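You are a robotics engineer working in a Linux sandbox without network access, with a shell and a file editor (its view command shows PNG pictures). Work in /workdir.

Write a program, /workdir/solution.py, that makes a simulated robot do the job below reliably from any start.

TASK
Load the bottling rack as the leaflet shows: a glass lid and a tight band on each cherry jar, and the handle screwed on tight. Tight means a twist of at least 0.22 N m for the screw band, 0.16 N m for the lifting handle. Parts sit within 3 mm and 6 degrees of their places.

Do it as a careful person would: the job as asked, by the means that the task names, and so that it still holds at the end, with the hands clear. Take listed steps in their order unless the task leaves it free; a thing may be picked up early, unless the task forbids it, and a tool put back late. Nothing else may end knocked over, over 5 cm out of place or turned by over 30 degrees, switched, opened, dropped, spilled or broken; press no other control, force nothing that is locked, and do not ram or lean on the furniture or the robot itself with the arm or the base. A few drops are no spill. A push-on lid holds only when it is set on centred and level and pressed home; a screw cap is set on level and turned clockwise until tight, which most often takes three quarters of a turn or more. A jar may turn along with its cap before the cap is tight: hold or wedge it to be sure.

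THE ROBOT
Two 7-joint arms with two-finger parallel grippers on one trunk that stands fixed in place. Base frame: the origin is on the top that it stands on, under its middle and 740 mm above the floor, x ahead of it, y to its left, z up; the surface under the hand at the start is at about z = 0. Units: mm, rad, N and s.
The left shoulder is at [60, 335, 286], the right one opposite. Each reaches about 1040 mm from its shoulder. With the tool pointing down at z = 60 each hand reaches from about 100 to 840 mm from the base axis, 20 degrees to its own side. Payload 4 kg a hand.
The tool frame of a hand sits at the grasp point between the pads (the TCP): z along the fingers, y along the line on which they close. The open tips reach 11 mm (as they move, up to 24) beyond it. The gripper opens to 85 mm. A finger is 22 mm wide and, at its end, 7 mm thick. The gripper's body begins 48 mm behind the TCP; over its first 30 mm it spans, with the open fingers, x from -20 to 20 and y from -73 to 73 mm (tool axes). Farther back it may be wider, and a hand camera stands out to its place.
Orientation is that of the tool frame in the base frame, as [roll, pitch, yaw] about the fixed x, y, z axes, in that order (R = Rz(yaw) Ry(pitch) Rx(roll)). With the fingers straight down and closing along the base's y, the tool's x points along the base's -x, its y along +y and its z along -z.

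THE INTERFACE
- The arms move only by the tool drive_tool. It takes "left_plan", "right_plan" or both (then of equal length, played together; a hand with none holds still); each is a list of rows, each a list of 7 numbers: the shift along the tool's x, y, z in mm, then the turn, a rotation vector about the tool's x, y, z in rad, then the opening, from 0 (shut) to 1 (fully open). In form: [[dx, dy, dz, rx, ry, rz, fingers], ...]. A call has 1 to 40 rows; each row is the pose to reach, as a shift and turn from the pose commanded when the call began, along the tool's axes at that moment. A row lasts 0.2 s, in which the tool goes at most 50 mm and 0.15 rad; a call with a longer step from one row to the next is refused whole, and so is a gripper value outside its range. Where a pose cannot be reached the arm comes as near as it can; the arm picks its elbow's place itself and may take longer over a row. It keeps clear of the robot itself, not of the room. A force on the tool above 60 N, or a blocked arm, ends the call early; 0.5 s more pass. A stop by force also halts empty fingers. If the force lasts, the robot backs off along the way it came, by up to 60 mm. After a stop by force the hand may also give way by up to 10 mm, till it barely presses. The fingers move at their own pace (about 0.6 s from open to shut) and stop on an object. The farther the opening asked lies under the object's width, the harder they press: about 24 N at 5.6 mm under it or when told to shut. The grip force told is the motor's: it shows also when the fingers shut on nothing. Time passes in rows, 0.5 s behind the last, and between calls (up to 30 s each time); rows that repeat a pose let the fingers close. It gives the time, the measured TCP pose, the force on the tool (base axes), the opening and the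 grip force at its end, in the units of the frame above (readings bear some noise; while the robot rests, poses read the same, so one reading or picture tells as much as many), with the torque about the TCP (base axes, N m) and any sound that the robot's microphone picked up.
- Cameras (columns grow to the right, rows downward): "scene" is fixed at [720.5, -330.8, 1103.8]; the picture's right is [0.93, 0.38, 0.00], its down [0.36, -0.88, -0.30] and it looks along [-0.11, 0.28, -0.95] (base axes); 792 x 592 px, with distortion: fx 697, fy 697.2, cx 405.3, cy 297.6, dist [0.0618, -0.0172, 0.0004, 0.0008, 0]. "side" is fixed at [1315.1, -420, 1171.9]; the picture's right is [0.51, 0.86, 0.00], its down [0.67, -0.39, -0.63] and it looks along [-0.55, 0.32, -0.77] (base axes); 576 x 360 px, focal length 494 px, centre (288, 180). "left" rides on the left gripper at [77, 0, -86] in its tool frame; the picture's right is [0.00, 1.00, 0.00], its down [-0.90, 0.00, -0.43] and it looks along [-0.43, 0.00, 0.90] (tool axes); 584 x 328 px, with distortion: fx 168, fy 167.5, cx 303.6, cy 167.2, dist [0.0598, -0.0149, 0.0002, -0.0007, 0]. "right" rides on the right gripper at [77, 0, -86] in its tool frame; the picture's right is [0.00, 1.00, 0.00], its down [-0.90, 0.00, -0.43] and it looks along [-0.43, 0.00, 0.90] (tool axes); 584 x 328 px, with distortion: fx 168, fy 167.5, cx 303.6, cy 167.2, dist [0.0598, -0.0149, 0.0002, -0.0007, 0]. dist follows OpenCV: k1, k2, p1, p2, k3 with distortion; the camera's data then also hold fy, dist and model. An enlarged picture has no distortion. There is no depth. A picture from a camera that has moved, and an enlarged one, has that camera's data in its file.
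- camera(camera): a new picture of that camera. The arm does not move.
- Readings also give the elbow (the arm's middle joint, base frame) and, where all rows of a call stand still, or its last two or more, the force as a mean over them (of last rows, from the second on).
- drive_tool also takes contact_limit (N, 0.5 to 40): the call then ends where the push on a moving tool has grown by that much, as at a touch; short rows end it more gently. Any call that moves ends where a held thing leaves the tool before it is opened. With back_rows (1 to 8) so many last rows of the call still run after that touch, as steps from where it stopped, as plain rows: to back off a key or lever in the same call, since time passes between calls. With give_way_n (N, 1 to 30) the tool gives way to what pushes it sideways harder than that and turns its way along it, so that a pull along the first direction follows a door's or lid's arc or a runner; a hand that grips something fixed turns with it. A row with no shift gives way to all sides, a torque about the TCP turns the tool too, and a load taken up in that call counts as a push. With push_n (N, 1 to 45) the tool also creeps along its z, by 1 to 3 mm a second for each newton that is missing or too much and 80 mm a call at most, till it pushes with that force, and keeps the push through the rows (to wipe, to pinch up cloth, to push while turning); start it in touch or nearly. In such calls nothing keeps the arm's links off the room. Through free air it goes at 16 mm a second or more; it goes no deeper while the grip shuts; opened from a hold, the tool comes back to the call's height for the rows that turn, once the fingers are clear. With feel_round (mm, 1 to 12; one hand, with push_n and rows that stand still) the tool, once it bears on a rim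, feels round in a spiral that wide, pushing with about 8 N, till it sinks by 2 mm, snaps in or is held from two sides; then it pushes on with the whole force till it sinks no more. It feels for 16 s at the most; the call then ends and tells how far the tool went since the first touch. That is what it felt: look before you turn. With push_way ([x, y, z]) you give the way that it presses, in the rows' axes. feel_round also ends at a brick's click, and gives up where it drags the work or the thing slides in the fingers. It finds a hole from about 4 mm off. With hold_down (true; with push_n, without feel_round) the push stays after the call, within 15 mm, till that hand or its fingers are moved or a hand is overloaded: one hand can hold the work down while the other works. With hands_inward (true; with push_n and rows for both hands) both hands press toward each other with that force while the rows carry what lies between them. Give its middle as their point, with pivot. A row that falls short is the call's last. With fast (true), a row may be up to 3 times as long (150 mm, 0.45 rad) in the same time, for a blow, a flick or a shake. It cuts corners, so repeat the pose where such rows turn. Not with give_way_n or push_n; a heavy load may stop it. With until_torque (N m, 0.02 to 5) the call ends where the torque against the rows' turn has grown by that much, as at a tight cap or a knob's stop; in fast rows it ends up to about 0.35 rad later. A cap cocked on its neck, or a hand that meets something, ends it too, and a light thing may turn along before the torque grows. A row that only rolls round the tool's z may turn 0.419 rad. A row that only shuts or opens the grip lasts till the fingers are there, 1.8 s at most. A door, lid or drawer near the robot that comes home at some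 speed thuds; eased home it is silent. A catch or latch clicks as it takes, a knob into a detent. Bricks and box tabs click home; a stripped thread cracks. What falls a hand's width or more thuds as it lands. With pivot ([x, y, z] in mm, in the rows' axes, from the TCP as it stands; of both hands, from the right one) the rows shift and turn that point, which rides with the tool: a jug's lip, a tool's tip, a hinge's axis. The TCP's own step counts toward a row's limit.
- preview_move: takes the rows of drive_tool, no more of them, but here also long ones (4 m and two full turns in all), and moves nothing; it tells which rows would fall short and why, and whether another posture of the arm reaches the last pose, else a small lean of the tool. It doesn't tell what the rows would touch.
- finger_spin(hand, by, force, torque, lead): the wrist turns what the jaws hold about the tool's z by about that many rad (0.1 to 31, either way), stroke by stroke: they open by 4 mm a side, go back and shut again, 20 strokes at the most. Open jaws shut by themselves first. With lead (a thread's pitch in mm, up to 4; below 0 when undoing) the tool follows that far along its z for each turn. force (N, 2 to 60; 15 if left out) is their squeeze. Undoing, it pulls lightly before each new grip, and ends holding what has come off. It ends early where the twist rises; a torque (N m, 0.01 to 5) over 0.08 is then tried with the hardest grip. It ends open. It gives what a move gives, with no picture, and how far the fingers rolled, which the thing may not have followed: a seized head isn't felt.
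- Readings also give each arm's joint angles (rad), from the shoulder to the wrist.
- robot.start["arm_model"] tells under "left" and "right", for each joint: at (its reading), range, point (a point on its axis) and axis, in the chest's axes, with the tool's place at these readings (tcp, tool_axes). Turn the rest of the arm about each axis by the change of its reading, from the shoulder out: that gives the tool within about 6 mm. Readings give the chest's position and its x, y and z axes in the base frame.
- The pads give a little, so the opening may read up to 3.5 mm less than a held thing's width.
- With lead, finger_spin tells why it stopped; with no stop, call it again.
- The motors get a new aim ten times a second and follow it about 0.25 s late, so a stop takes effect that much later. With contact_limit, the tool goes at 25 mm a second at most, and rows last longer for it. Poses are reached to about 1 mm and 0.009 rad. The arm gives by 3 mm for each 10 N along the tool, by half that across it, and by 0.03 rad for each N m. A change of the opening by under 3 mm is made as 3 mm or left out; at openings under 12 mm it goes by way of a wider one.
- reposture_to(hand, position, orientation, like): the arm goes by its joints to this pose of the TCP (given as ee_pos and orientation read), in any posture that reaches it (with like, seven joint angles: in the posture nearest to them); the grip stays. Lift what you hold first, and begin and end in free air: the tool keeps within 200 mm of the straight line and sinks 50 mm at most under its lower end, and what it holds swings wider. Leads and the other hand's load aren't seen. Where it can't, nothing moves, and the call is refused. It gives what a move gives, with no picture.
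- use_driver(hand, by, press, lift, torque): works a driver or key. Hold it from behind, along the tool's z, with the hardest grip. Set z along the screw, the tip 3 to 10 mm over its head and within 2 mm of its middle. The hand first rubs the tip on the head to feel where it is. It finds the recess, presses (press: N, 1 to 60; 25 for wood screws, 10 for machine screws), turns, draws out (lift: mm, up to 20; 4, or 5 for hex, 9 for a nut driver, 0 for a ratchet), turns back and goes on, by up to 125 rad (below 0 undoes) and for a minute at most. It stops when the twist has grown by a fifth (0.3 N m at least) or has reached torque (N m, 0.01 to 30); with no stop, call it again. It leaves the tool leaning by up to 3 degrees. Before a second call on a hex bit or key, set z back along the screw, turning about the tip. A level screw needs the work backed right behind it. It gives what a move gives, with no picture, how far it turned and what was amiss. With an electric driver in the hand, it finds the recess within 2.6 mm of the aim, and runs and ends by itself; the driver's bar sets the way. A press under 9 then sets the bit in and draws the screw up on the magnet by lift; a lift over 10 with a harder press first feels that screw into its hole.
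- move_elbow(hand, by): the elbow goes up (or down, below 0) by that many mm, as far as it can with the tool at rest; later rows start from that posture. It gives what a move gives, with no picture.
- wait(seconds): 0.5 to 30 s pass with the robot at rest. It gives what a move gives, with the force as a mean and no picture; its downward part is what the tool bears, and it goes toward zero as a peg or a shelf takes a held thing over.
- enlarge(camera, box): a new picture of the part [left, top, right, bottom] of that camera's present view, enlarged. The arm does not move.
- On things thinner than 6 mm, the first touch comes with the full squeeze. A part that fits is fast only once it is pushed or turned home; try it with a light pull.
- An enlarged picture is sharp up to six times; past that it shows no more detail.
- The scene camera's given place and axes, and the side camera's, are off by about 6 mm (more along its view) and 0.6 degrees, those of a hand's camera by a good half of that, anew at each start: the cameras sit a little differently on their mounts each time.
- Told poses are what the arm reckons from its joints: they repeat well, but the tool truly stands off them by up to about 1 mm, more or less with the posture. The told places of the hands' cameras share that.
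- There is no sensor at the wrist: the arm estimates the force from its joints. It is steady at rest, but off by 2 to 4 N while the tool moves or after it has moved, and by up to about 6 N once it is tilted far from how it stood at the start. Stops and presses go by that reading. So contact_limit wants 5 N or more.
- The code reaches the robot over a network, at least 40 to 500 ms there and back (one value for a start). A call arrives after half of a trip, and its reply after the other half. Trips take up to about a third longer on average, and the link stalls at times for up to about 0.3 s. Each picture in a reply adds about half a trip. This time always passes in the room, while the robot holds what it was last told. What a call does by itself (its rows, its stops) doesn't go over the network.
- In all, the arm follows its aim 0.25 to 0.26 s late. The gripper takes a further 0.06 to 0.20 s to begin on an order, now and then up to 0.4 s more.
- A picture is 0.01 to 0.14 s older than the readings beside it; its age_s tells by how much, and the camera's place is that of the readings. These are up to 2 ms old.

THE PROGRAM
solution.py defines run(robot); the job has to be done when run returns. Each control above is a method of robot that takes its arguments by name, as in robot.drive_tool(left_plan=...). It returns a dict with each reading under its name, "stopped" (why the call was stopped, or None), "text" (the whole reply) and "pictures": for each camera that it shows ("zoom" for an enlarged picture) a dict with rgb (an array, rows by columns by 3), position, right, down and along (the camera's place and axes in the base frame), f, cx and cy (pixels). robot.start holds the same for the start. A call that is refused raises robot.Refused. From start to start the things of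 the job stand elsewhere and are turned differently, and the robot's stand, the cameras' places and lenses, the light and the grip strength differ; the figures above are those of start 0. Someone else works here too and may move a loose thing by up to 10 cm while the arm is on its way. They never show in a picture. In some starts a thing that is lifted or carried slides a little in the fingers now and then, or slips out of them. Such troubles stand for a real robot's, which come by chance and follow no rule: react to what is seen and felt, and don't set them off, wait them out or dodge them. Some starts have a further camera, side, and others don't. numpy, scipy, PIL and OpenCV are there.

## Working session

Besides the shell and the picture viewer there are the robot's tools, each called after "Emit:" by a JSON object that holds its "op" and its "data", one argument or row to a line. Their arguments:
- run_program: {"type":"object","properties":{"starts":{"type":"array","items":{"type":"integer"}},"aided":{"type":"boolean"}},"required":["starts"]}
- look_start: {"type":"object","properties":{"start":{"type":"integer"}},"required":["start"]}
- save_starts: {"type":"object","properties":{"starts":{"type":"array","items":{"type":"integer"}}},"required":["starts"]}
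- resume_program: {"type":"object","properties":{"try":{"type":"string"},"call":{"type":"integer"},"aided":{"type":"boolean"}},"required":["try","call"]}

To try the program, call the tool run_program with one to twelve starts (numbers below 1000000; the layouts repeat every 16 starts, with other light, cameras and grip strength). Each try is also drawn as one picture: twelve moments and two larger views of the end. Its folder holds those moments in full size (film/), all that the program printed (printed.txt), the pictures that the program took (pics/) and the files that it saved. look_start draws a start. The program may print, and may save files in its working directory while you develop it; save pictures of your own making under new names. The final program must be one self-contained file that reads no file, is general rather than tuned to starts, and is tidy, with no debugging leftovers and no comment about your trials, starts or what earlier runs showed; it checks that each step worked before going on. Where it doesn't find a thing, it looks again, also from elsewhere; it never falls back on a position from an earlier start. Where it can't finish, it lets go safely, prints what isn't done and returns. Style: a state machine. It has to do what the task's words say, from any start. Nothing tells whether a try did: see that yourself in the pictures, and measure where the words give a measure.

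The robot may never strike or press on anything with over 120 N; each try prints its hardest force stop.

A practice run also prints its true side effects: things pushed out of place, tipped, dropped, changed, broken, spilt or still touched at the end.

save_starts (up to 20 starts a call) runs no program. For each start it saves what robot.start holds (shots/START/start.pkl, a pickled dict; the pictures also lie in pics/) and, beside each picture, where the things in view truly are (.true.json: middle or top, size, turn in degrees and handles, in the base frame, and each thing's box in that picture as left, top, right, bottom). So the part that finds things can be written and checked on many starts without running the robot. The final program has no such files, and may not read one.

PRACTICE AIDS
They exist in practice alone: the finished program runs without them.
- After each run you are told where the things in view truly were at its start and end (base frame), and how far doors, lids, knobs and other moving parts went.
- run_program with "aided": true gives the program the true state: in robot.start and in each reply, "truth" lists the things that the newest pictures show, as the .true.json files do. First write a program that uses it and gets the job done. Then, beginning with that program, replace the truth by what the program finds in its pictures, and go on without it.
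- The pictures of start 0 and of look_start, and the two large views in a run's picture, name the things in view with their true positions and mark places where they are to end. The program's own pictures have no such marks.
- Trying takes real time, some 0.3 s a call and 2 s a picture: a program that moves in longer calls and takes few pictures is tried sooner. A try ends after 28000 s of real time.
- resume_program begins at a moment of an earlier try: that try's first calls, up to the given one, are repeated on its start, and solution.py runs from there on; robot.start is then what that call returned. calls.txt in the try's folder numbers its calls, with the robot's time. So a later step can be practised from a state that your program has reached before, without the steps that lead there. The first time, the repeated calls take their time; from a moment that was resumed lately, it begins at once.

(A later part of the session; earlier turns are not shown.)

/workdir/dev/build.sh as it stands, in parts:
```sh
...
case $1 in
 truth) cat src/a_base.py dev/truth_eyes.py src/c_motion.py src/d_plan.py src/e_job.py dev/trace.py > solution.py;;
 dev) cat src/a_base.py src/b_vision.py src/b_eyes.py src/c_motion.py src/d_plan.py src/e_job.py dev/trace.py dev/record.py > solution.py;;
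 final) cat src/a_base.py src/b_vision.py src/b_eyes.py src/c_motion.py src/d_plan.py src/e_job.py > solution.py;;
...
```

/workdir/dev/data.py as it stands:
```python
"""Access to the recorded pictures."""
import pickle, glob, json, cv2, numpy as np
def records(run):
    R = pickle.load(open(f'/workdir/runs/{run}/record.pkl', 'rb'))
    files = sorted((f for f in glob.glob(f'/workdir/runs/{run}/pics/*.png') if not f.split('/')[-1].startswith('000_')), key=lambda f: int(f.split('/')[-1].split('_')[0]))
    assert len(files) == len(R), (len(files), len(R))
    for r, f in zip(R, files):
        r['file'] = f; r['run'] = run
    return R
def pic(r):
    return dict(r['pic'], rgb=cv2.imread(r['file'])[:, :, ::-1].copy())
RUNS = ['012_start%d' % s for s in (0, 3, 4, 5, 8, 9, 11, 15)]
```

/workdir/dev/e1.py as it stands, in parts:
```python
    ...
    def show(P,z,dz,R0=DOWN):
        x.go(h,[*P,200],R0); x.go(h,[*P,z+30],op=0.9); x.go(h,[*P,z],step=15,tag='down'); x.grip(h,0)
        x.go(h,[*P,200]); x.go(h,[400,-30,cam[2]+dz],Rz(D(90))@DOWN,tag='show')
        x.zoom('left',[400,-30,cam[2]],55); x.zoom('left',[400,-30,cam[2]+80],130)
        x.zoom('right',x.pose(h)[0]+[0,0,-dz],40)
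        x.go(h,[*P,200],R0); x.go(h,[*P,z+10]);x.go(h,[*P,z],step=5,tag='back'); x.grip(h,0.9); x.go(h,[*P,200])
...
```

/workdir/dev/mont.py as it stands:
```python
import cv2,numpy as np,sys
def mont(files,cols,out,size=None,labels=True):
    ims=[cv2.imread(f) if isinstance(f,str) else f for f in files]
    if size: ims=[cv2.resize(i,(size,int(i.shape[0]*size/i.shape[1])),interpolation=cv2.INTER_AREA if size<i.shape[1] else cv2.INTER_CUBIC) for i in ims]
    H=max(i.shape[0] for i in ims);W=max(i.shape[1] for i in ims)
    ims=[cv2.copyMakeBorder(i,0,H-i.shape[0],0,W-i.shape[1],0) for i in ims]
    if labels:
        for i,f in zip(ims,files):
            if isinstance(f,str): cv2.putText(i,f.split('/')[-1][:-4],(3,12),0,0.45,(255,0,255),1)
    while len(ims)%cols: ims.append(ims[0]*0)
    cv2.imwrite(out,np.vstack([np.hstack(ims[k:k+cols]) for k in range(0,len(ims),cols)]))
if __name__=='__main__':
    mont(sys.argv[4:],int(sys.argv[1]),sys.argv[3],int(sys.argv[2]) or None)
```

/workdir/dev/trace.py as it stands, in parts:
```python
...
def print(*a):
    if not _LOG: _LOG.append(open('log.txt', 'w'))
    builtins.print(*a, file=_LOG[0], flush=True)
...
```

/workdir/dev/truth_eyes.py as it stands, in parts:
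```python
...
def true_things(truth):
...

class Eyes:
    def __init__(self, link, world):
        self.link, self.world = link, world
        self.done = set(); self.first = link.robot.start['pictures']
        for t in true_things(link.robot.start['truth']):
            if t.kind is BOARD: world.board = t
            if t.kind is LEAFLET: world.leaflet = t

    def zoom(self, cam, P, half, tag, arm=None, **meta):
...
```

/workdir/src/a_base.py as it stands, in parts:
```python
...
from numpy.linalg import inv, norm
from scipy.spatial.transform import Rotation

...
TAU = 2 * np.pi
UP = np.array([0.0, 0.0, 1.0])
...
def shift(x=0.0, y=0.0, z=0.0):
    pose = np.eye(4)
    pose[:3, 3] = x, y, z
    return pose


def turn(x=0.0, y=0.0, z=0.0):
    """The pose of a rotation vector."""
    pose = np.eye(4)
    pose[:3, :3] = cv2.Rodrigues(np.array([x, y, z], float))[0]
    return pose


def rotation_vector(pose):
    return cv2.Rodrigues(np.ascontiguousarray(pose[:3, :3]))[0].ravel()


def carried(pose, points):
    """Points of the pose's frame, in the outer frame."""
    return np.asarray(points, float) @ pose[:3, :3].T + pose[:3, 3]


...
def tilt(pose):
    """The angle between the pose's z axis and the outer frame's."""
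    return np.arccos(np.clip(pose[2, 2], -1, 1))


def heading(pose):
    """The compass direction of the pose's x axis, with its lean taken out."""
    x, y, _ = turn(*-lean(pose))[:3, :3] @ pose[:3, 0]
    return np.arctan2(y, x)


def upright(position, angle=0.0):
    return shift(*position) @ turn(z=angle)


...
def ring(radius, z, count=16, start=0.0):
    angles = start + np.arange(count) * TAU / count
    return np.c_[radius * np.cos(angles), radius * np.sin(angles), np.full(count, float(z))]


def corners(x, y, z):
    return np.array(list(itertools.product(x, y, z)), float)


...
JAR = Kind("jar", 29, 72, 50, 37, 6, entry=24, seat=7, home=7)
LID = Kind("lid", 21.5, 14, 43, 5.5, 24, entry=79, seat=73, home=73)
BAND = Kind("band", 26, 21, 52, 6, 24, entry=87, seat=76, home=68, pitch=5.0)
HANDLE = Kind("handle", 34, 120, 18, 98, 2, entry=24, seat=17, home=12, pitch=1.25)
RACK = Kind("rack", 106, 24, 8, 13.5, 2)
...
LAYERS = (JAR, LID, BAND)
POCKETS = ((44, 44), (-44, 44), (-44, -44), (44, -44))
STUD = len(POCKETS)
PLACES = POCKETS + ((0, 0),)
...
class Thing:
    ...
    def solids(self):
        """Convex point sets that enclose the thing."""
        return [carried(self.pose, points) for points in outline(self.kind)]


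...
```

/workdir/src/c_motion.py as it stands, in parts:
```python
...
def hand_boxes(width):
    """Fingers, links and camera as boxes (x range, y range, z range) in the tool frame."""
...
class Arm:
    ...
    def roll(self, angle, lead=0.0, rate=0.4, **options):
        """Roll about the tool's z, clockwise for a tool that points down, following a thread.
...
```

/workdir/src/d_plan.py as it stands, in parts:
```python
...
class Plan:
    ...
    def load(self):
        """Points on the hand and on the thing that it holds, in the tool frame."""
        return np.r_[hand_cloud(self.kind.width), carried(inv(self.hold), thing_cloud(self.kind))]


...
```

View /tmp/m.png

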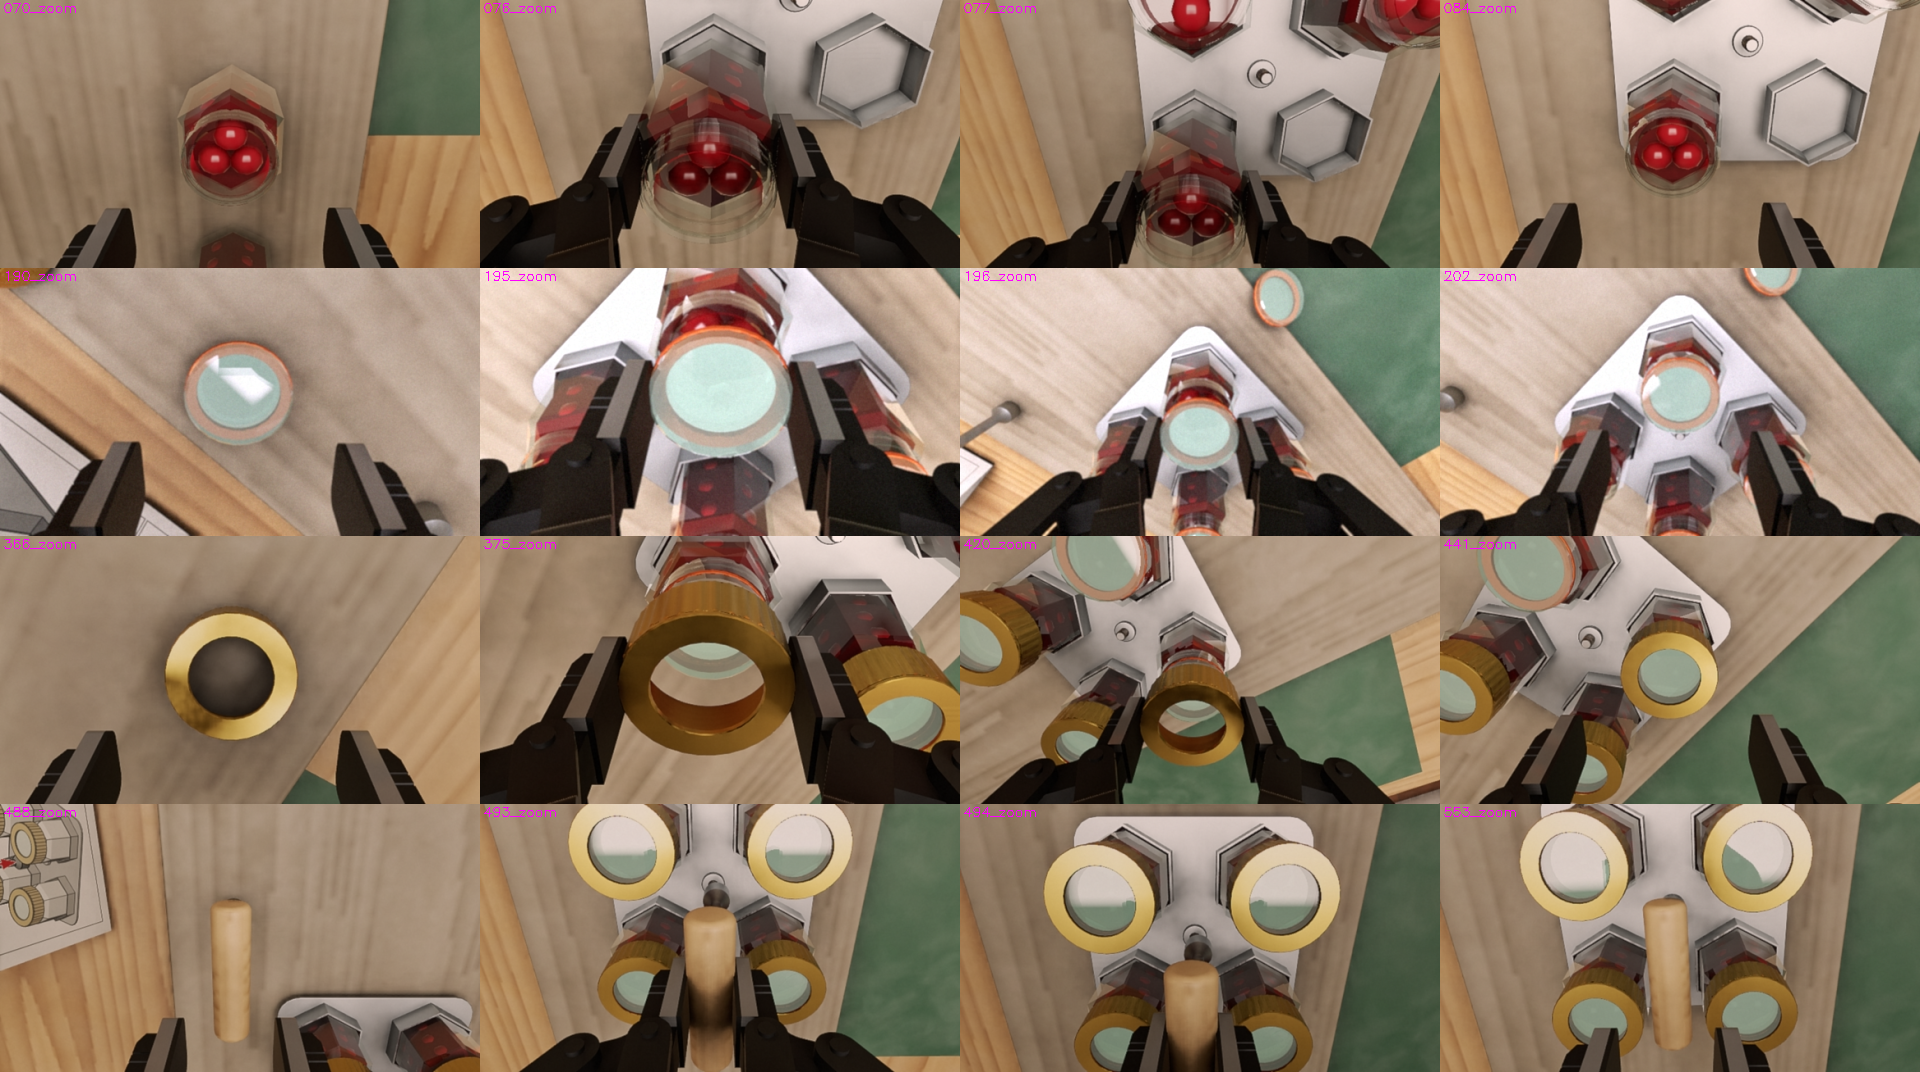

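```bash
cd /workdir; for s in 0 3 4 5 8 9 11 15; do echo "== $s"; grep -v -e '^\[' -e 'placed' -e 'leaflet now' -e preview_move -e 'finger_spin' -e 'torque against' runs/012_start$s/log.txt | cut -c1-170 | uniq -c | head -9; done; grep -c preview runs/012_start15/calls.txt runs/012_start3/calls.txt; grep preview_move runs/012_start15/log.txt | cut -c1-230 | sed -n '1,3p;200,202p'
```

```text
== 0
      1     | drive_tool stopped: stopped in row 11 (right hand): the torque grew by the amount asked; the commanded pose is now the measured one
      1 The rack is loaded.
== 3
      1    in hand shift [-0.   0.   4.7] tilt 0.0 0.0
      1     | drive_tool stopped: stopped in row 12 (right hand): the torque grew by the amount asked; the commanded pose is now the measured one
      1 The rack is loaded.
== 4
      1    in hand shift [-1.8 -1.   0.1] tilt 0.0 0.0
      1     | drive_tool stopped: stopped in row 12 (right hand): the torque grew by the amount asked; the commanded pose is now the measured one
      1 The rack is loaded.
== 5
      1     | drive_tool stopped: stopped in row 12 (right hand): the torque grew by the amount asked; the commanded pose is now the measured one
      1 The rack is loaded.
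== 8
      1     | drive_tool stopped: stopped in row 12 (right hand): the torque grew by the amount asked; the commanded pose is now the measured one
      1 The rack is loaded.
== 9
      1     * t 188 cherry jar now at [116.0, -31.0, 46.0] tilt 0 tools [array([330., 513., 359.]), array([130.,  36., 110.])]
      1 grasp: the jar is not in the fingers
      1     | drive_tool stopped: stopped in row 12 (right hand): the torque grew by the amount asked; the commanded pose is now the measured one
      1 The rack is loaded.
== 11
      1     | drive_tool stopped: stopped in row 8 (left hand): the held thing left the tool; the commanded pose is now the measured one
      1 carry: the left arm was stopped: stopped in row 8 (left hand): the held thing left the tool; the commanded pose is now the measured one
      1 grasp: the fingers met something 16 mm before the grasp
      4 grasp: the fingers met something 17 mm before the grasp
      1     | drive_tool stopped: stopped in row 2 (left hand): the held thing left the tool; the commanded pose is now the measured one
      1 grasp: the left arm was stopped: stopped in row 2 (left hand): the held thing left the tool; the commanded pose is now the measured one
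      1 grasp: the fingers met something 19 mm before the grasp
      1 grasp: the fingers met something 18 mm before the grasp
      1 grasp: the fingers met something 17 mm before the grasp
== 15
      1    in hand shift [ 0.5 -0.2  2. ] tilt 12.0 0.0
      1     | drive_tool stopped: stopped in row 12 (right hand): the torque grew by the amount asked; the commanded pose is now the measured one
      1 The rack is loaded.
runs/012_start15/calls.txt:880
runs/012_start3/calls.txt:351
    | preview_move left hand would fall short: row 13, 14, 15, 16, 17, 18, 19, 20, 21, 22, 23, 24, 25, 26, 27, 28, 29, 30, 31 (row 13: the arm would meet the other arm; short by 26.0 mm and 0.017 rad; another posture of
    | preview_move left hand would fall short: row 13, 14, 15, 16, 17, 18, 19, 20, 21, 22, 23, 24, 25, 26, 27, 28, 29, 30, 31 (row 13: the arm would meet the other arm; short by 26.0 mm and 0.017 rad; another posture of
    | preview_move left hand would fall short: row 13, 14, 15, 16, 17, 18, 19, 20, 21, 22, 23, 24, 25, 26, 27, 28, 29, 30, 31, 32, 33, 34, 35 (row 13: the arm would meet the other arm; short by 26.0 mm and 0.017 rad; an
    | preview_move left hand would fall short: row 13, 14, 15, 16, 17, 18, 19, 20, 21, 22, 23, 24, 25, 26, 27, 28, 29, 30, 31, 32, 33 (row 13: the arm would meet the other arm; short by 19.0 mm and 0.017 rad; no clear p
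    | preview_move left hand would fall short: row 13, 14, 15, 16, 17, 18, 19, 20, 21, 22, 23, 24, 25, 26, 27, 28, 29, 30, 31, 32, 33 (row 13: the arm would meet the other arm; short by 19.0 mm and 0.017 rad; no clear p
    | preview_move left hand would fall short: row 13, 14, 15, 16, 17, 18, 19, 20, 21, 22, 23, 24, 25, 26, 27, 28, 29, 30 (row 13: the arm would meet the other arm; short by 20.0 mm and 0.017 rad; no clear posture reach
```

```bash
cd /workdir; cat > src/b_vision.py <<'E'


# ------------------------------------------------------------------------------- pictures

def sampled(image, pixels):
    """The image's values at pixels, which are complex numbers: column + i row."""
    places = np.ascontiguousarray(np.atleast_2d(pixels), np.complex64)
    places = places.view(np.float32).reshape(*places.shape, 2)
    if not np.iscomplexobj(image):
        return cv2.remap(image, places, None, cv2.INTER_LINEAR)
    return sampled(image.view(np.float32).reshape(*image.shape, 2), pixels).view(np.complex64)[..., 0]


def blurred(image, sigma):
    if np.iscomplexobj(image):
        return blurred(image.real, sigma) + 1j * blurred(image.imag, sigma)
    return cv2.GaussianBlur(image, (0, 0), sigma)


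@dataclass(eq=False)
class Mount:
    """How a camera truly stands, in the frame of its told pose."""
    pose: np.ndarray = field(default_factory=shift)


class Picture:
    """A picture without distortion. Its edges are complex numbers of twice their direction."""

    def __init__(self, data, mount, screens=()):
        self.rgb, self.mount, self.screens = data["rgb"].astype(np.float32), mount, list(screens)
        self.told = shift(*data["position"])
        self.told[:3, :3] = np.column_stack([data[axis] for axis in ("right", "down", "along")])
        self.told[:3, :3] = turn(*rotation_vector(self.told))[:3, :3]
        self.focal, self.centre = data["f"], complex(data["cx"] - 0.5, data["cy"] - 0.5)
        tone = np.log(blurred(self.rgb, 0.9) + 25)
        along = cv2.Scharr(tone, -1, 0, 1) - 1j * cv2.Scharr(tone, -1, 1, 0)
        doubled = (along ** 2).sum(axis=2)
        strength = np.sqrt(np.abs(doubled)) + 1e-6
        self.edges = doubled / strength / max(3 * np.median(strength), 0.35)
        self.spreads = {}

    @property
    def pose(self):
        return self.told @ self.mount.pose

    @property
    def eye(self):
        return self.pose[:3, 3]

    def scale(self, point):
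        """Pixels to the mm at a point."""
        return self.focal / max(carried(inv(self.pose), point)[2], 1)

    def pixels(self, points):
        x, y, z = np.moveaxis(carried(inv(self.pose), points), -1, 0)
        return self.centre + self.focal * (x + 1j * y) / np.maximum(z, 1)

    def lines(self, ends):
        """The pixels and directions of short lines (..., 2, 3)."""
        a, b = np.moveaxis(self.pixels(ends), -1, 0)
        return (a + b) / 2, (b - a) / (np.abs(b - a) + 1e-9)

    def shows(self, points, solids=()):
        """Which points lie in the picture, and behind neither the robot nor the solids."""
        pixels, (rows, columns) = self.pixels(points), self.edges.shape
        shown = ((np.abs(pixels.real - columns / 2) < columns / 2 - 4)
                 & (np.abs(pixels.imag - rows / 2) < rows / 2 - 4))
        return shown & ~hidden(points, self.eye, [*self.screens, *solids])

    def spread(self, sigma):
        """The edges, thinned to lines and then widened by some pixels."""
        sigma = 1.5 ** max(round(np.log(sigma) / np.log(1.5)), 0)
        if sigma not in self.spreads:
            strength = np.abs(self.edges)
            rows, columns = np.indices(strength.shape, np.float32)
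            here, across = columns + 1j * rows, 1j * np.sqrt(self.edges / (strength + 1e-6))
            crest = strength >= np.maximum(sampled(strength, here + across),
                                           sampled(strength, here - across))
            thin = self.edges * crest * strength / (1 + strength ** 2)
            self.spreads[sigma] = (blurred(thin, sigma) * sigma * TAU ** 0.5).astype(np.complex64)
        return self.spreads[sigma]

    def nearest_edges(self, pixels, ways, reach):
        """For lines: how far to the side the likeliest edge runs, and how clear that is."""
        offsets = np.arange(-int(2 * reach) - 2, int(2 * reach) + 3)
        cuts = sampled(self.edges, pixels[:, None] + 1j * ways[:, None] * offsets)
        cuts = cuts * np.conj(ways[:, None]) ** 2
        cuts = np.maximum(cuts.real - np.abs(cuts.imag), 0)
        before, middle, after = cuts[:, :-2], cuts[:, 1:-1], cuts[:, 2:]
        crest = (middle > before) & (middle >= after)
        places = offsets[1:-1] + crest * (after - before) / (2 * (2 * middle - before - after) + 1e-9)
        clearness = crest * middle ** 2 / (1 + middle ** 2) * np.exp(-0.5 * (places / reach) ** 2)
        best = np.arange(len(pixels)), clearness.argmax(axis=1)
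        return places[best], clearness[best]


def planes(points, margin=0.0):
    """A convex solid as the planes that bound it."""
    return np.unique(ConvexHull(points).equations.round(4), axis=0) - (0, 0, 0, margin)


def hidden(points, eye, solids):
    """Which points have one of the solids between them and the eye."""
    covered = np.zeros(len(points), bool)
    for solid in solids:
        far, near = points @ solid[:, :3].T + solid[:, 3], solid[:, :3] @ eye + solid[:, 3]
        share = far / np.where(far == near, 1e-9, far - near)
        enter = np.where(far > 0, np.where(near >= 0, 2, share), 0).max(axis=1)
        covered |= enter < np.where((near > 0) & (far <= 0), share, 1).min(axis=1)
    return covered


# ------------------------------------------------------------------------------- edges of things
#
# An edge is an array (n, 2, 3) of short lines in the thing's frame; the eye is in that frame too.

def dashes(points, ways):
    ways = ways / norm(ways, axis=-1, keepdims=True)
    return np.stack([points - ways / 2, points + ways / 2], axis=1)


def straight(a, b, spacing):
    a, b = np.array(a, float), np.array(b, float)
    count = int(norm(b - a) / spacing) + 1
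    return dashes(a + np.outer((np.arange(count) + 0.5) / count, b - a), b - a)


def polygon(vertices, spacing):
    return np.concatenate([straight(a, b, spacing)
                           for a, b in zip(vertices, np.roll(vertices, -1, axis=0))])


def hexagon(flats, z, spacing):
    return polygon(ring(flats / 3 ** 0.5, z, 6), spacing)


def circle(radius, z, spacing):
    points = ring(radius, z, int(TAU * radius / spacing) + 1)
    return dashes(points, np.cross(UP, points))


def facing(edge, eye, sense=1):
    """The part of an anticlockwise edge whose outer (or inner) wall faces the eye."""
    outward = np.cross(edge[:, 1] - edge[:, 0], UP)
    return edge[sense * ((eye - edge[:, 0]) * outward).sum(axis=1) > 0]


def rod(a, b, radius, eye, spacing):
    """The two outlines of a cylinder."""
    axis = np.subtract(b, a) / norm(np.subtract(b, a))
    toward = eye - a - (eye - a) @ axis * axis
    share = radius / norm(toward)
    if share >= 1:
        return np.zeros((0, 2, 3))
    aside = np.cross(axis, toward) * share * np.sqrt(1 - share ** 2)
    return np.concatenate([straight(a, b, spacing) + toward * share ** 2 + sense * aside
                           for sense in (-1, 1)])


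def ball(centre, radius, eye, spacing):
    """The outline of a sphere."""
    toward = eye - centre
    pose = shift(*centre) @ turn(z=np.arctan2(toward[1], toward[0])) @ turn(
        y=np.arccos(toward[2] / norm(toward)))
    return carried(pose, circle(radius, 0, spacing))
E
sed -i 's/^from scipy.spatial.transform import Rotation/from scipy.spatial import ConvexHull\nfrom scipy.spatial.transform import Rotation/' src/a_base.py
python3 - <<'E'
import sys; sys.path.insert(0,'/workdir/dev')
from data import *; from mont import mont
out=[]
for run,i in (('012_start0',7),('012_start3',8),('012_start5',9),('012_start9',7)):
    R=records(run); c=[r for r in R if r['tag']=='calib']; out.append(c[i-7]['file'])
mont(out,2,'/tmp/m.png',900)
E
```

```text
(no output)
```

View /tmp/m.png

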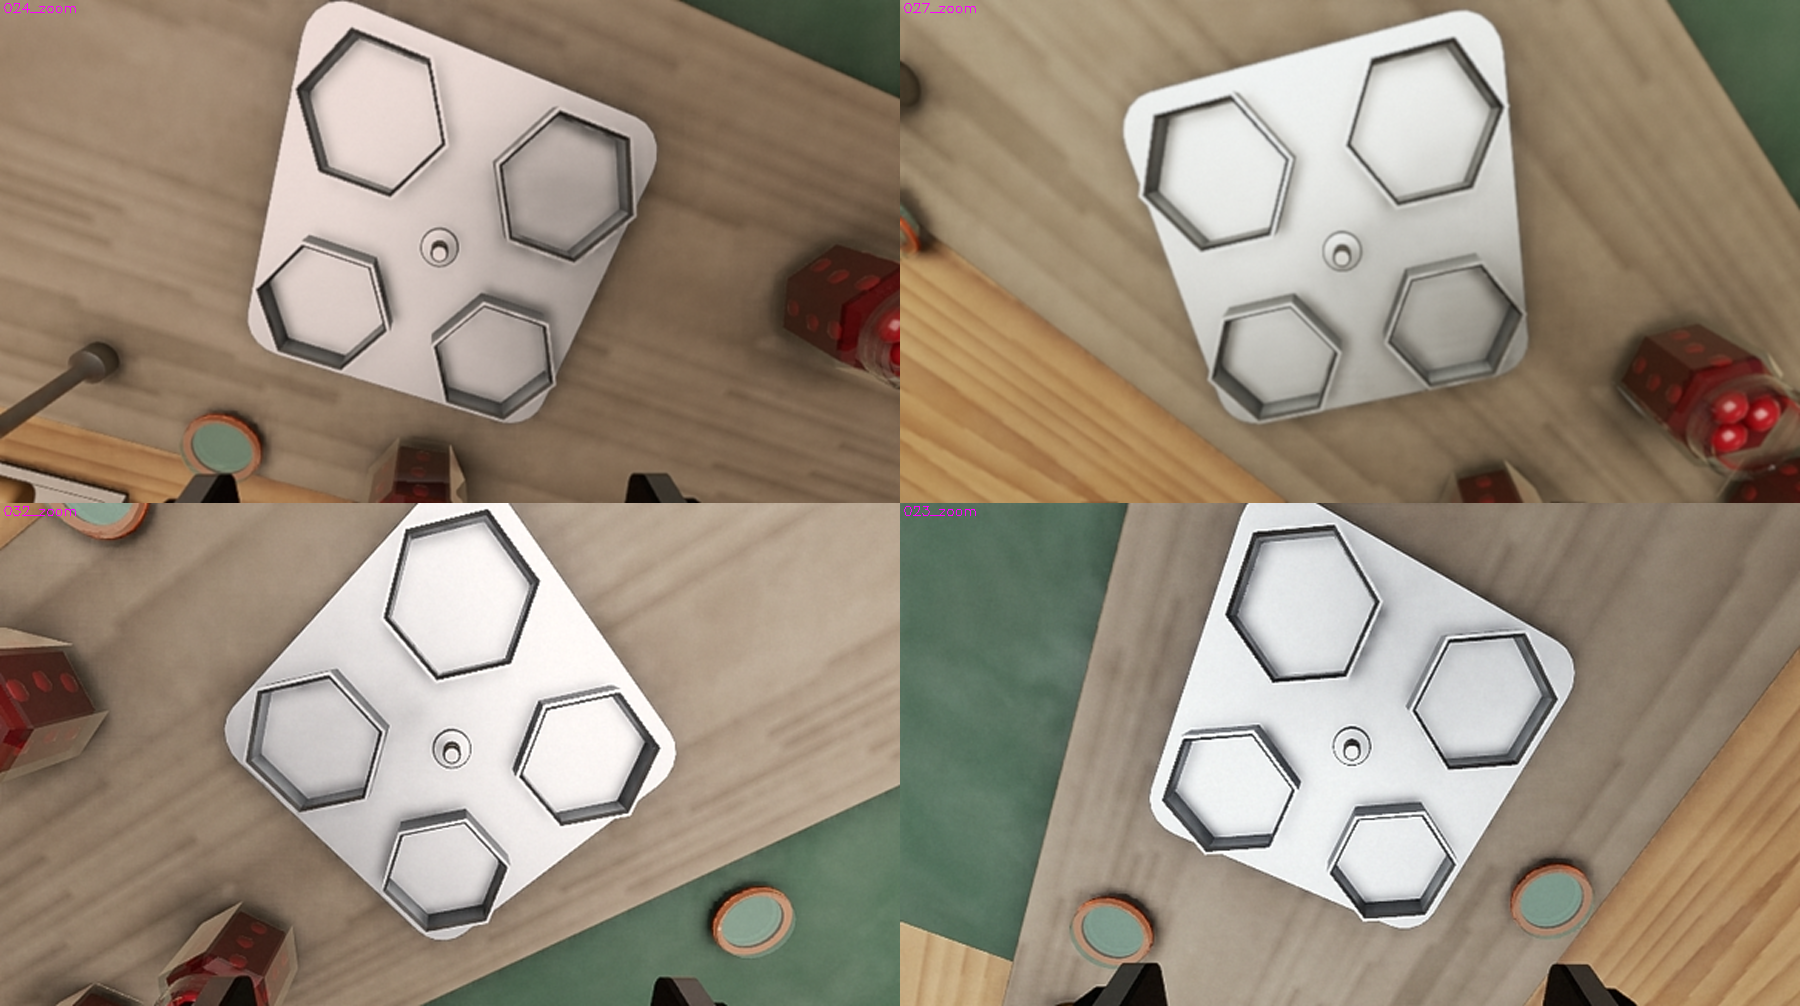

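```bash
cd /workdir; cat >> src/b_vision.py <<'E'


def rounded_square(half, radius, z, spacing):
    angles = np.linspace(0, np.pi / 2, 7)
    arc = np.c_[half - radius + radius * np.cos(angles), half - radius + radius * np.sin(angles),
                np.full(7, z)]
    return polygon(np.concatenate([carried(turn(z=k * np.pi / 2), arc) for k in range(4)]), spacing)


def rack_edges(eye, spacing):
    edges = [rounded_square(80, 17, 7, spacing), circle(4, 24, spacing)]
    for x, y in POCKETS:
        there = eye - (x, y, 0)
        edges += [edge + (x, y, 0) for edge in (
            facing(hexagon(57.5, 23, spacing), there), facing(hexagon(57.5, 7, spacing), there),
            hexagon(55, 23, spacing), facing(hexagon(51.5, 7, spacing), there, -1))]
    return edges


# ------------------------------------------------------------------------------- fitting

@dataclass
class Sighting:
    """The edges of a thing that a picture should show."""
    picture: Picture
    thing: Thing
    edges: np.ndarray

    def misfit(self, reach):
        """For each line: how far off its edge runs, how clear that is, and how its offset
        changes with a shift of the line."""
        picture, ends = self.picture, carried(self.thing.pose, self.edges)
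        pixels, ways = picture.lines(ends)
        offsets, clearness = picture.nearest_edges(pixels, ways, reach)
        normals, rays = 1j * ways, (pixels - picture.centre) / picture.focal
        slopes = np.c_[normals.real, normals.imag, -(normals * np.conj(rays)).real]
        depths = carried(inv(picture.pose), ends.mean(axis=1))[:, 2:]
        return offsets, clearness, slopes @ picture.pose[:3, :3].T * picture.focal / depths

    def match(self):
        """The share of the edges that are really there."""
        return self.misfit(1.0)[1].mean() if len(self.edges) else 0.0


@dataclass
class Freedom:
    """How far a fit may shift and turn a thing or a mount, in a frame that rides with it."""
    target: object
    spread: tuple
    frame: np.ndarray = field(default_factory=shift)


def adjust(sightings, freedoms, reaches=(3, 2, 1.5, 1, 1)):
    """Move things and cameras till the edges of the things lie on those of the pictures."""
    starts = [freedom.target.pose for freedom in freedoms]
    spread = np.concatenate([freedom.spread for freedom in freedoms])
    moved = np.zeros(len(spread))
    for reach in np.repeat(reaches, 2):
        matrix, pull = np.eye(len(spread)), -moved
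        for sighting in filter(lambda sighting: len(sighting.edges), sightings):
            offsets, clearness, slopes = sighting.misfit(reach)
            points = carried(sighting.thing.pose, sighting.edges.mean(axis=1))
            columns = []
            for freedom in freedoms:
                own = freedom.target is sighting.thing
                sign = own - (freedom.target is sighting.picture.mount)
                frame = (sighting.thing if own else sighting.picture).pose @ freedom.frame
                columns += [sign * slopes @ frame[:3, :3],
                            sign * np.cross(points - frame[:3, 3], slopes) @ frame[:3, :3]]
            jacobian = np.hstack(columns) * spread
            weights = clearness / (1 + (offsets / reach) ** 2) * 100 / len(offsets) / reach ** 2
            matrix = matrix + jacobian.T * weights @ jacobian
            pull = pull + jacobian.T * weights @ offsets
        moved = moved + np.linalg.solve(matrix, pull)
        for freedom, start, move in zip(freedoms, starts, (moved * spread).reshape(-1, 6)):
            freedom.target.pose = (start @ freedom.frame @ shift(*move[:3]) @ turn(*move[3:])
                                   @ inv(freedom.frame))


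def agreement(picture, ends, shifts, sigma):
    """How well lines (n, 2, 3) lie on the picture's edges, after each of the shifts."""
    ways = picture.lines(ends)[1]
    pixels = picture.pixels(ends.mean(axis=1) + shifts[:, None])
    return (sampled(picture.spread(sigma), pixels) * np.conj(ways) ** 2).real.mean(axis=1)
E
sed -i 's/POCKETS = ((44, 44), (-44, 44), (-44, -44), (44, -44))/POCKETS = ((43, 43), (-43, 43), (-43, -43), (43, -43))/' src/a_base.py
cat > dev/lab.py <<'E'
"""Loads the program's parts and the recorded data, for experiments."""
import sys, time, pickle; sys.path.insert(0, '/workdir/dev')
import os
for _f in ('src/a_base.py', 'src/b_vision.py', 'src/b_eyes.py', 'src/c_motion.py'):
    if os.path.exists('/workdir/' + _f): exec(compile(open('/workdir/' + _f).read(), _f, 'exec'))
_t = open('/workdir/dev/truth_eyes.py').read(); exec(_t[:_t.index('class Eyes')])
from data import *
from mont import mont
np.set_printoptions(suppress=True, linewidth=200, precision=2)
def start_truth(run):
    s = int(run.split('start')[1]) % 16
    import json
    t = json.load(open(f'/workdir/shots/{s}/pics/000_scene.true.json'))
    return true_things(t if isinstance(t, list) else t['things'])
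def draw(p, sightings, zoom=1, box=None):
    im = cv2.resize(p.rgb[:, :, ::-1].clip(0, 255).astype(np.uint8), None, fx=zoom, fy=zoom, interpolation=cv2.INTER_CUBIC)
    allp = []
    for s in sightings:
        if not len(s.edges): continue
        px, w = p.lines(carried(s.thing.pose, s.edges)); c = s.misfit(1.0)[1]; allp.append(px)
        for u, k in zip(px, c):
            cv2.circle(im, (int(((u.real + .5) * zoom - .5) * 16), int(((u.imag + .5) * zoom - .5) * 16)), 14, (0, 255, 0) if k > .4 else (255, 0, 255), -1, cv2.LINE_AA, 4)
    if box and allp:
        a = np.concatenate(allp) * zoom; c = complex(a.real.min() + a.real.max(), a.imag.min() + a.imag.max()) / 2; h = max(np.ptp(a.real), np.ptp(a.imag)) * .65
        M = np.array([[box / 2 / h, 0, box / 2 - c.real * box / 2 / h], [0, box / 2 / h, box / 2 - c.imag * box / 2 / h]])
        im = cv2.warpAffine(im, M, (box, box))
    return im
def label(im, text):
    cv2.putText(im, text, (3, 13), 0, .45, (0, 0, 0), 3); cv2.putText(im, text, (3, 13), 0, .45, (255, 255, 255), 1); return im
def twist(P): return np.r_[P[:3, 3], np.degrees(rotation_vector(P))]
E
python3 - <<'E'
import json; t=json.load(open('/workdir/shots/0/pics/000_scene.true.json')); print(type(t), list(t)[:3] if isinstance(t,dict) else t[0])
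E
cat > /tmp/t1.py <<'E'
exec(open('/workdir/dev/lab.py').read())
ims=[]; cal={}
for run in RUNS:
    R=records(run); start_truth(run)
    for side in ('left','right'):
        c=[r for r in R if r['tag']=='calib' and r['cam']==side]
        if not c: continue
        m=Mount(); true=[t for t in true_things(c[0]['truth']) if t.kind is RACK][0]; rack=Thing(RACK,true.pose.copy())
        def sight(p,th):
            e=np.concatenate(rack_edges(carried(inv(th.pose),p.eye),3)); return Sighting(p,th,e[p.shows(carried(th.pose,e[:,0]))])
        ps=[Picture(pic(r),m) for r in c]
        t0=time.time()
        S=[sight(p,rack) for p in ps]
        F=[Freedom(m,(4,4,4,.01,.01,.01)),Freedom(rack,(10,10,0.01,0.001,0.001,.1))]
        adjust(S,F,(10,8,6,4,3,2,1.5,1,1))
        print(run,side,len(c),twist(m.pose),twist(inv(true.pose)@rack.pose),[round(s.match(),2) for s in S],round(time.time()-t0,2))
        cal[run,side]=m.pose,rack.pose
        ims.append(draw(ps[0],S[:1],2,600))
pickle.dump(cal,open('/tmp/cal.pkl','wb'))
mont(ims[:6],3,'/tmp/m.png')
E
python3 /tmp/t1.py
```

```text
<class 'dict'> ['time_s', 'things']
012_start0 left 3 [-0.95  2.9   0.33 -0.22 -0.1  -0.05] [ 1.65 -0.72 -0.    0.   -0.   -0.27] [np.float64(0.48), np.float64(0.51), np.float64(0.54)] 0.06
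012_start0 right 3 [ 2.81  0.16 -0.38  0.06  0.22  0.05] [-0.81 -0.15 -0.    0.   -0.01  0.07] [np.float64(0.77), np.float64(0.76), np.float64(0.75)] 0.06
012_start3 left 3 [ 1.87 -2.34  7.13  0.24  0.17  0.05] [0.62 0.22 0.   0.01 0.   0.31] [np.float64(0.68), np.float64(0.69), np.float64(0.73)] 0.06
012_start3 right 3 [ 2.38 -3.49  5.15 -0.18 -0.02 -0.03] [-0.12 -0.6   0.    0.01  0.01  0.31] [np.float64(0.55), np.float64(0.55), np.float64(0.54)] 0.06
012_start4 left 3 [ 2.49  1.54 -4.79 -0.09  0.19 -0.01] [ 1.33 -1.17 -0.    0.   -0.01  0.11] [np.float64(0.54), np.float64(0.55), np.float64(0.59)] 0.06
012_start4 right 3 [ 1.28  0.14  5.19 -0.2  -0.28 -0.13] [-1.15  0.17  0.    0.   -0.01 -0.03] [np.float64(0.77), np.float64(0.76), np.float64(0.77)] 0.06
012_start5 left 3 [-0.96  0.25  1.07 -0.09 -0.06 -0.02] [ 1.19  1.3   0.    0.01 -0.    0.12] [np.float64(0.77), np.float64(0.78), np.float64(0.8)] 0.06
012_start5 right 3 [ 0.91  0.19  0.18 -0.2  -0.32 -0.17] [ 0.78 -0.14  0.    0.   -0.   -0.01] [np.float64(0.55), np.float64(0.59), np.float64(0.55)] 0.06
012_start8 left 3 [ 1.99 -0.31  3.38 -0.12  0.   -0.03] [ 2.05 -0.59  0.   -0.   -0.01  0.3 ] [np.float64(0.68), np.float64(0.71), np.float64(0.68)] 0.06
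012_start8 right 3 [ 0.76  1.18  1.11 -0.03  0.   -0.01] [ 0.33 -1.3   0.    0.   -0.01 -0.03] [np.float64(0.75), np.float64(0.77), np.float64(0.74)] 0.06
012_start9 left 3 [-1.09  2.83 -3.13 -0.1  -0.04 -0.01] [-1.2   0.45 -0.   -0.   -0.   -0.15] [np.float64(0.81), np.float64(0.8), np.float64(0.81)] 0.05
012_start9 right 3 [-1.23  1.92  2.58 -0.22 -0.34 -0.15] [ 0.32  0.72  0.    0.   -0.01  0.08] [np.float64(0.63), np.float64(0.61), np.float64(0.59)] 0.06
012_start11 left 3 [-1.93 -2.03  3.35  0.01  0.01  0.03] [-0.32  1.21  0.    0.01  0.    0.02] [np.float64(0.71), np.float64(0.76), np.float64(0.75)] 0.06
012_start15 left 3 [ 3.61 -2.5  -2.88 -0.21  0.24  0.04] [-0.55  0.53 -0.   -0.   -0.   -0.03] [np.float64(0.45), np.float64(0.47), np.float64(0.46)] 0.06
012_start15 right 3 [-0.49 -1.03  0.08  0.05 -0.28  0.11] [ 0.94  0.03  0.    0.   -0.03  0.01] [np.float64(0.61), np.float64(0.7), np.float64(0.73)] 0.06
```

View /tmp/m.png

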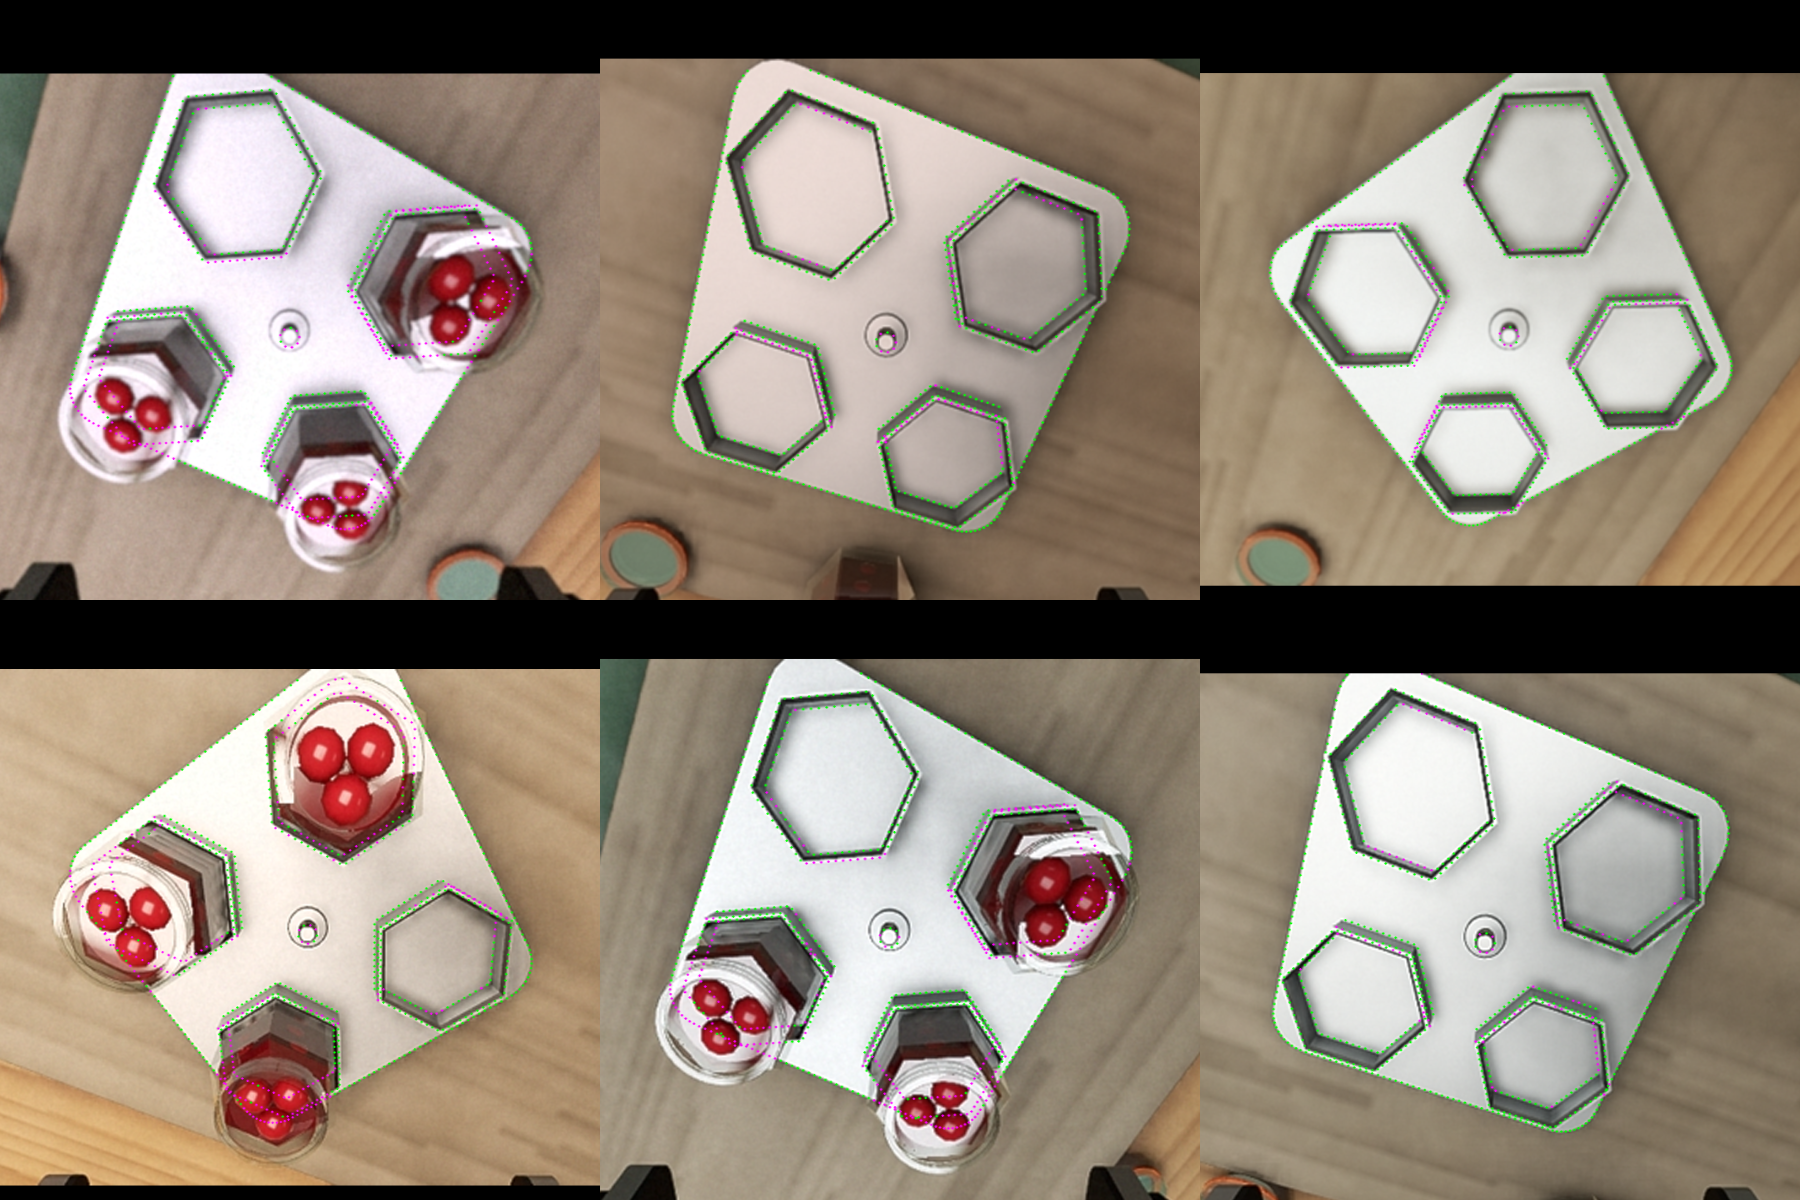

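```bash
cd /workdir; python3 - <<'E'
s=open('src/b_vision.py').read()
new='''

def jar_edges(eye, spacing):
    edges = [hexagon(46, 50, spacing), facing(hexagon(46, 5, spacing), eye),
             facing(hexagon(50, 0, spacing), eye), circle(21, 72, spacing)]
    return edges + [ball(centre, 8.2, eye, spacing) for centre in ring(9.5, 55, 3)]


def lid_edges(eye, spacing):
    return [circle(21.5, 14, spacing), circle(16.5, 8.5, spacing),
            facing(circle(21.5, 6, spacing), eye)]


def band_edges(eye, spacing):
    return [circle(26, 21, spacing), circle(17, 21, spacing), facing(circle(26, 0, spacing), eye)]


def handle_edges(eye, spacing):
    end = np.array([[0, 0, 1, 0], [0, 1, 0, 0], [-1, 0, 0, 111], [0, 0, 0, 1]], float)
    return [rod((-32, 0, 111), (32, 0, 111), 9, eye, spacing), rod((0, 0, 20), (0, 0, 100), 3, eye, spacing),
            rod((0, 0, 0), (0, 0, 14), 8, eye, spacing), facing(circle(8, 0, spacing), eye)] + [
        carried(turn(z=a) @ end, circle(8, 34, spacing)[[k for k in range(int(TAU * 8 / spacing) + 1) if np.cos(k * TAU / (int(TAU * 8 / spacing) + 1)) < -0.3]]) for a in (0, np.pi)]


EDGES = {RACK: rack_edges, JAR: jar_edges, LID: lid_edges, BAND: band_edges, HANDLE: handle_edges}


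# ------------------------------------------------------------------------------- fitting
'''
s=s.replace('''

# ------------------------------------------------------------------------------- fitting
''',new)
open('src/b_vision.py','w').write(s)
E
cat >> dev/lab.py <<'E'
KINDS = {k.name: k for k in (JAR, LID, BAND, HANDLE, RACK)}
def screens(tool, width): return [planes(carried(tool, corners(*b)), 1.0) for b in hand_boxes(width)[:6]]
def sight(p, th, spacing=2, solids=()):
    e = np.concatenate(EDGES[th.kind](carried(inv(th.pose), p.eye), spacing)); return Sighting(p, th, e[p.shows(carried(th.pose, e[:, 0]), solids)])
def true_near(r, kind, pose):
    return min((t for t in true_things(r['truth']) if t.kind is kind), key=lambda t: norm(t.pose[:3, 3] - pose[:3, 3]))
def close_looks(kind, tags=('look', 'held', 'placed'), runs=RUNS):
    cal = pickle.load(open('/tmp/cal.pkl', 'rb'))
    for run in runs:
        start_truth(run)
        for i, r in enumerate(records(run)):
            if r['tag'] in tags and r.get('kind') == kind.name and not (run.endswith('11') and i > 22):
                g = r['guess'] if 'guess' in r else [t for t in true_things(r['truth']) if t.kind is RACK][0].pose @ shift(*PLACES[r['place']], kind.home)
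                t = true_near(r, kind, g)
                if kind in (LID, BAND): t.pose = t.pose @ turn(z=heading(g) - heading(t.pose))
                yield r, Picture(pic(r), Mount(cal[run, r['cam']][0]), screens(r['tool'], r['width'])), t
E
cat > /tmp/t2.py <<'E'
exec(open('/workdir/dev/lab.py').read())
kind=KINDS[sys.argv[1]]
data=[]; ims=[]
for r,p,t in close_looks(kind):
    if tilt(t.pose)>0.02: continue
    th=Thing(kind,t.pose.copy()); s=sight(p,th)
    adjust([s],[Freedom(th,(3,3,.3,.002,.002,.03 if kind in(JAR,HANDLE) else 1e-4))],(6,4,3,2,1.5,1))
    data.append((r,p,th,s.match(),twist(inv(t.pose)@th.pose)))
print(len(data),np.percentile([d[3] for d in data],[5,25,50,75]),np.std([d[4] for d in data],0),np.mean([d[4] for d in data],0))
def response(fn,sense):
    rs=np.arange(2,32,.25); zs=np.arange(kind.height+4,-4,-.25 if kind.height<30 else -.5); M=np.zeros((len(zs),len(rs))); N=M+1e-6
    for r,p,th,m,_ in data[::2]:
        unit=fn(); eye=carried(inv(th.pose),p.eye)
        mid=unit.mean(1); way=unit[:,1]-unit[:,0]; out=np.cross(way,UP)
        P=mid[None,None]*rs[None,:,None,None]+zs[:,None,None,None]*UP
        ok=sense*((eye-P)*out).sum(-1)>0
        W=carried(th.pose,P); ok&=p.shows(W.reshape(-1,3)).reshape(ok.shape)
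        px=p.pixels(W); w=p.pixels(carried(th.pose,P+way*.1))-px; w/=abs(w)
        v=(sampled(p.spread(1),px.reshape(-1,px.shape[-1])).reshape(px.shape)*np.conj(w)**2).real
        M+=(v*ok).sum(-1); N+=ok.sum(-1)
    im=cv2.applyColorMap((np.clip(M/N,0,1)*255).astype(np.uint8),cv2.COLORMAP_TURBO)
    k=4 if kind.height>30 else 5; im=cv2.resize(im,None,fx=k,fy=k,interpolation=cv2.INTER_NEAREST)
    for v in range(5,32,5): cv2.putText(im,'|%d'%v,(int((v-rs[0])*4*k),im.shape[0]-3),0,.4,(255,255,255),1)
    for v in range(0,int(kind.height)+4,5): cv2.putText(im,'-%d'%v,(0,int((zs[0]-v)/(zs[0]-zs[1])*k)+6),0,.4,(255,255,255),1)
    return im
circ=lambda: dashes(ring(1,0,36),np.cross(UP,ring(1,0,36)))
hexa=lambda: hexagon(2,0,.2)
ims=[response(circ,1),response(circ,-1)]+([response(hexa,1),response(hexa,-1)] if kind is JAR else [])
mont(ims,len(ims),'/tmp/m_%s.png'%kind.name,labels=False)
E
(python3 /tmp/t2.py lid; python3 /tmp/t2.py band) & python3 /tmp/t2.py jar; wait; python3 -c "
import sys; sys.path.insert(0,'dev')
from mont import mont
mont(['/tmp/m_lid.png','/tmp/m_band.png'],1,'/tmp/m.png',labels=False)"
```

```text
96 [0.28 0.39 0.48 0.55] [1.16 0.84 0.17 0.03 0.02 0.  ] [ 0.54 -0.14 -0.2   0.   -0.01  0.  ]
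141 [0.44 0.51 0.59 0.65] [1.17 1.01 0.24 0.02 0.03 0.  ] [-0.39 -0.18 -0.52  0.01 -0.01 -0.  ]
120 [0.19 0.25 0.28 0.33] [0.85 0.86 0.08 0.02 0.01 0.49] [ 0.24 -0.24  0.02 -0.    0.    0.09]
```

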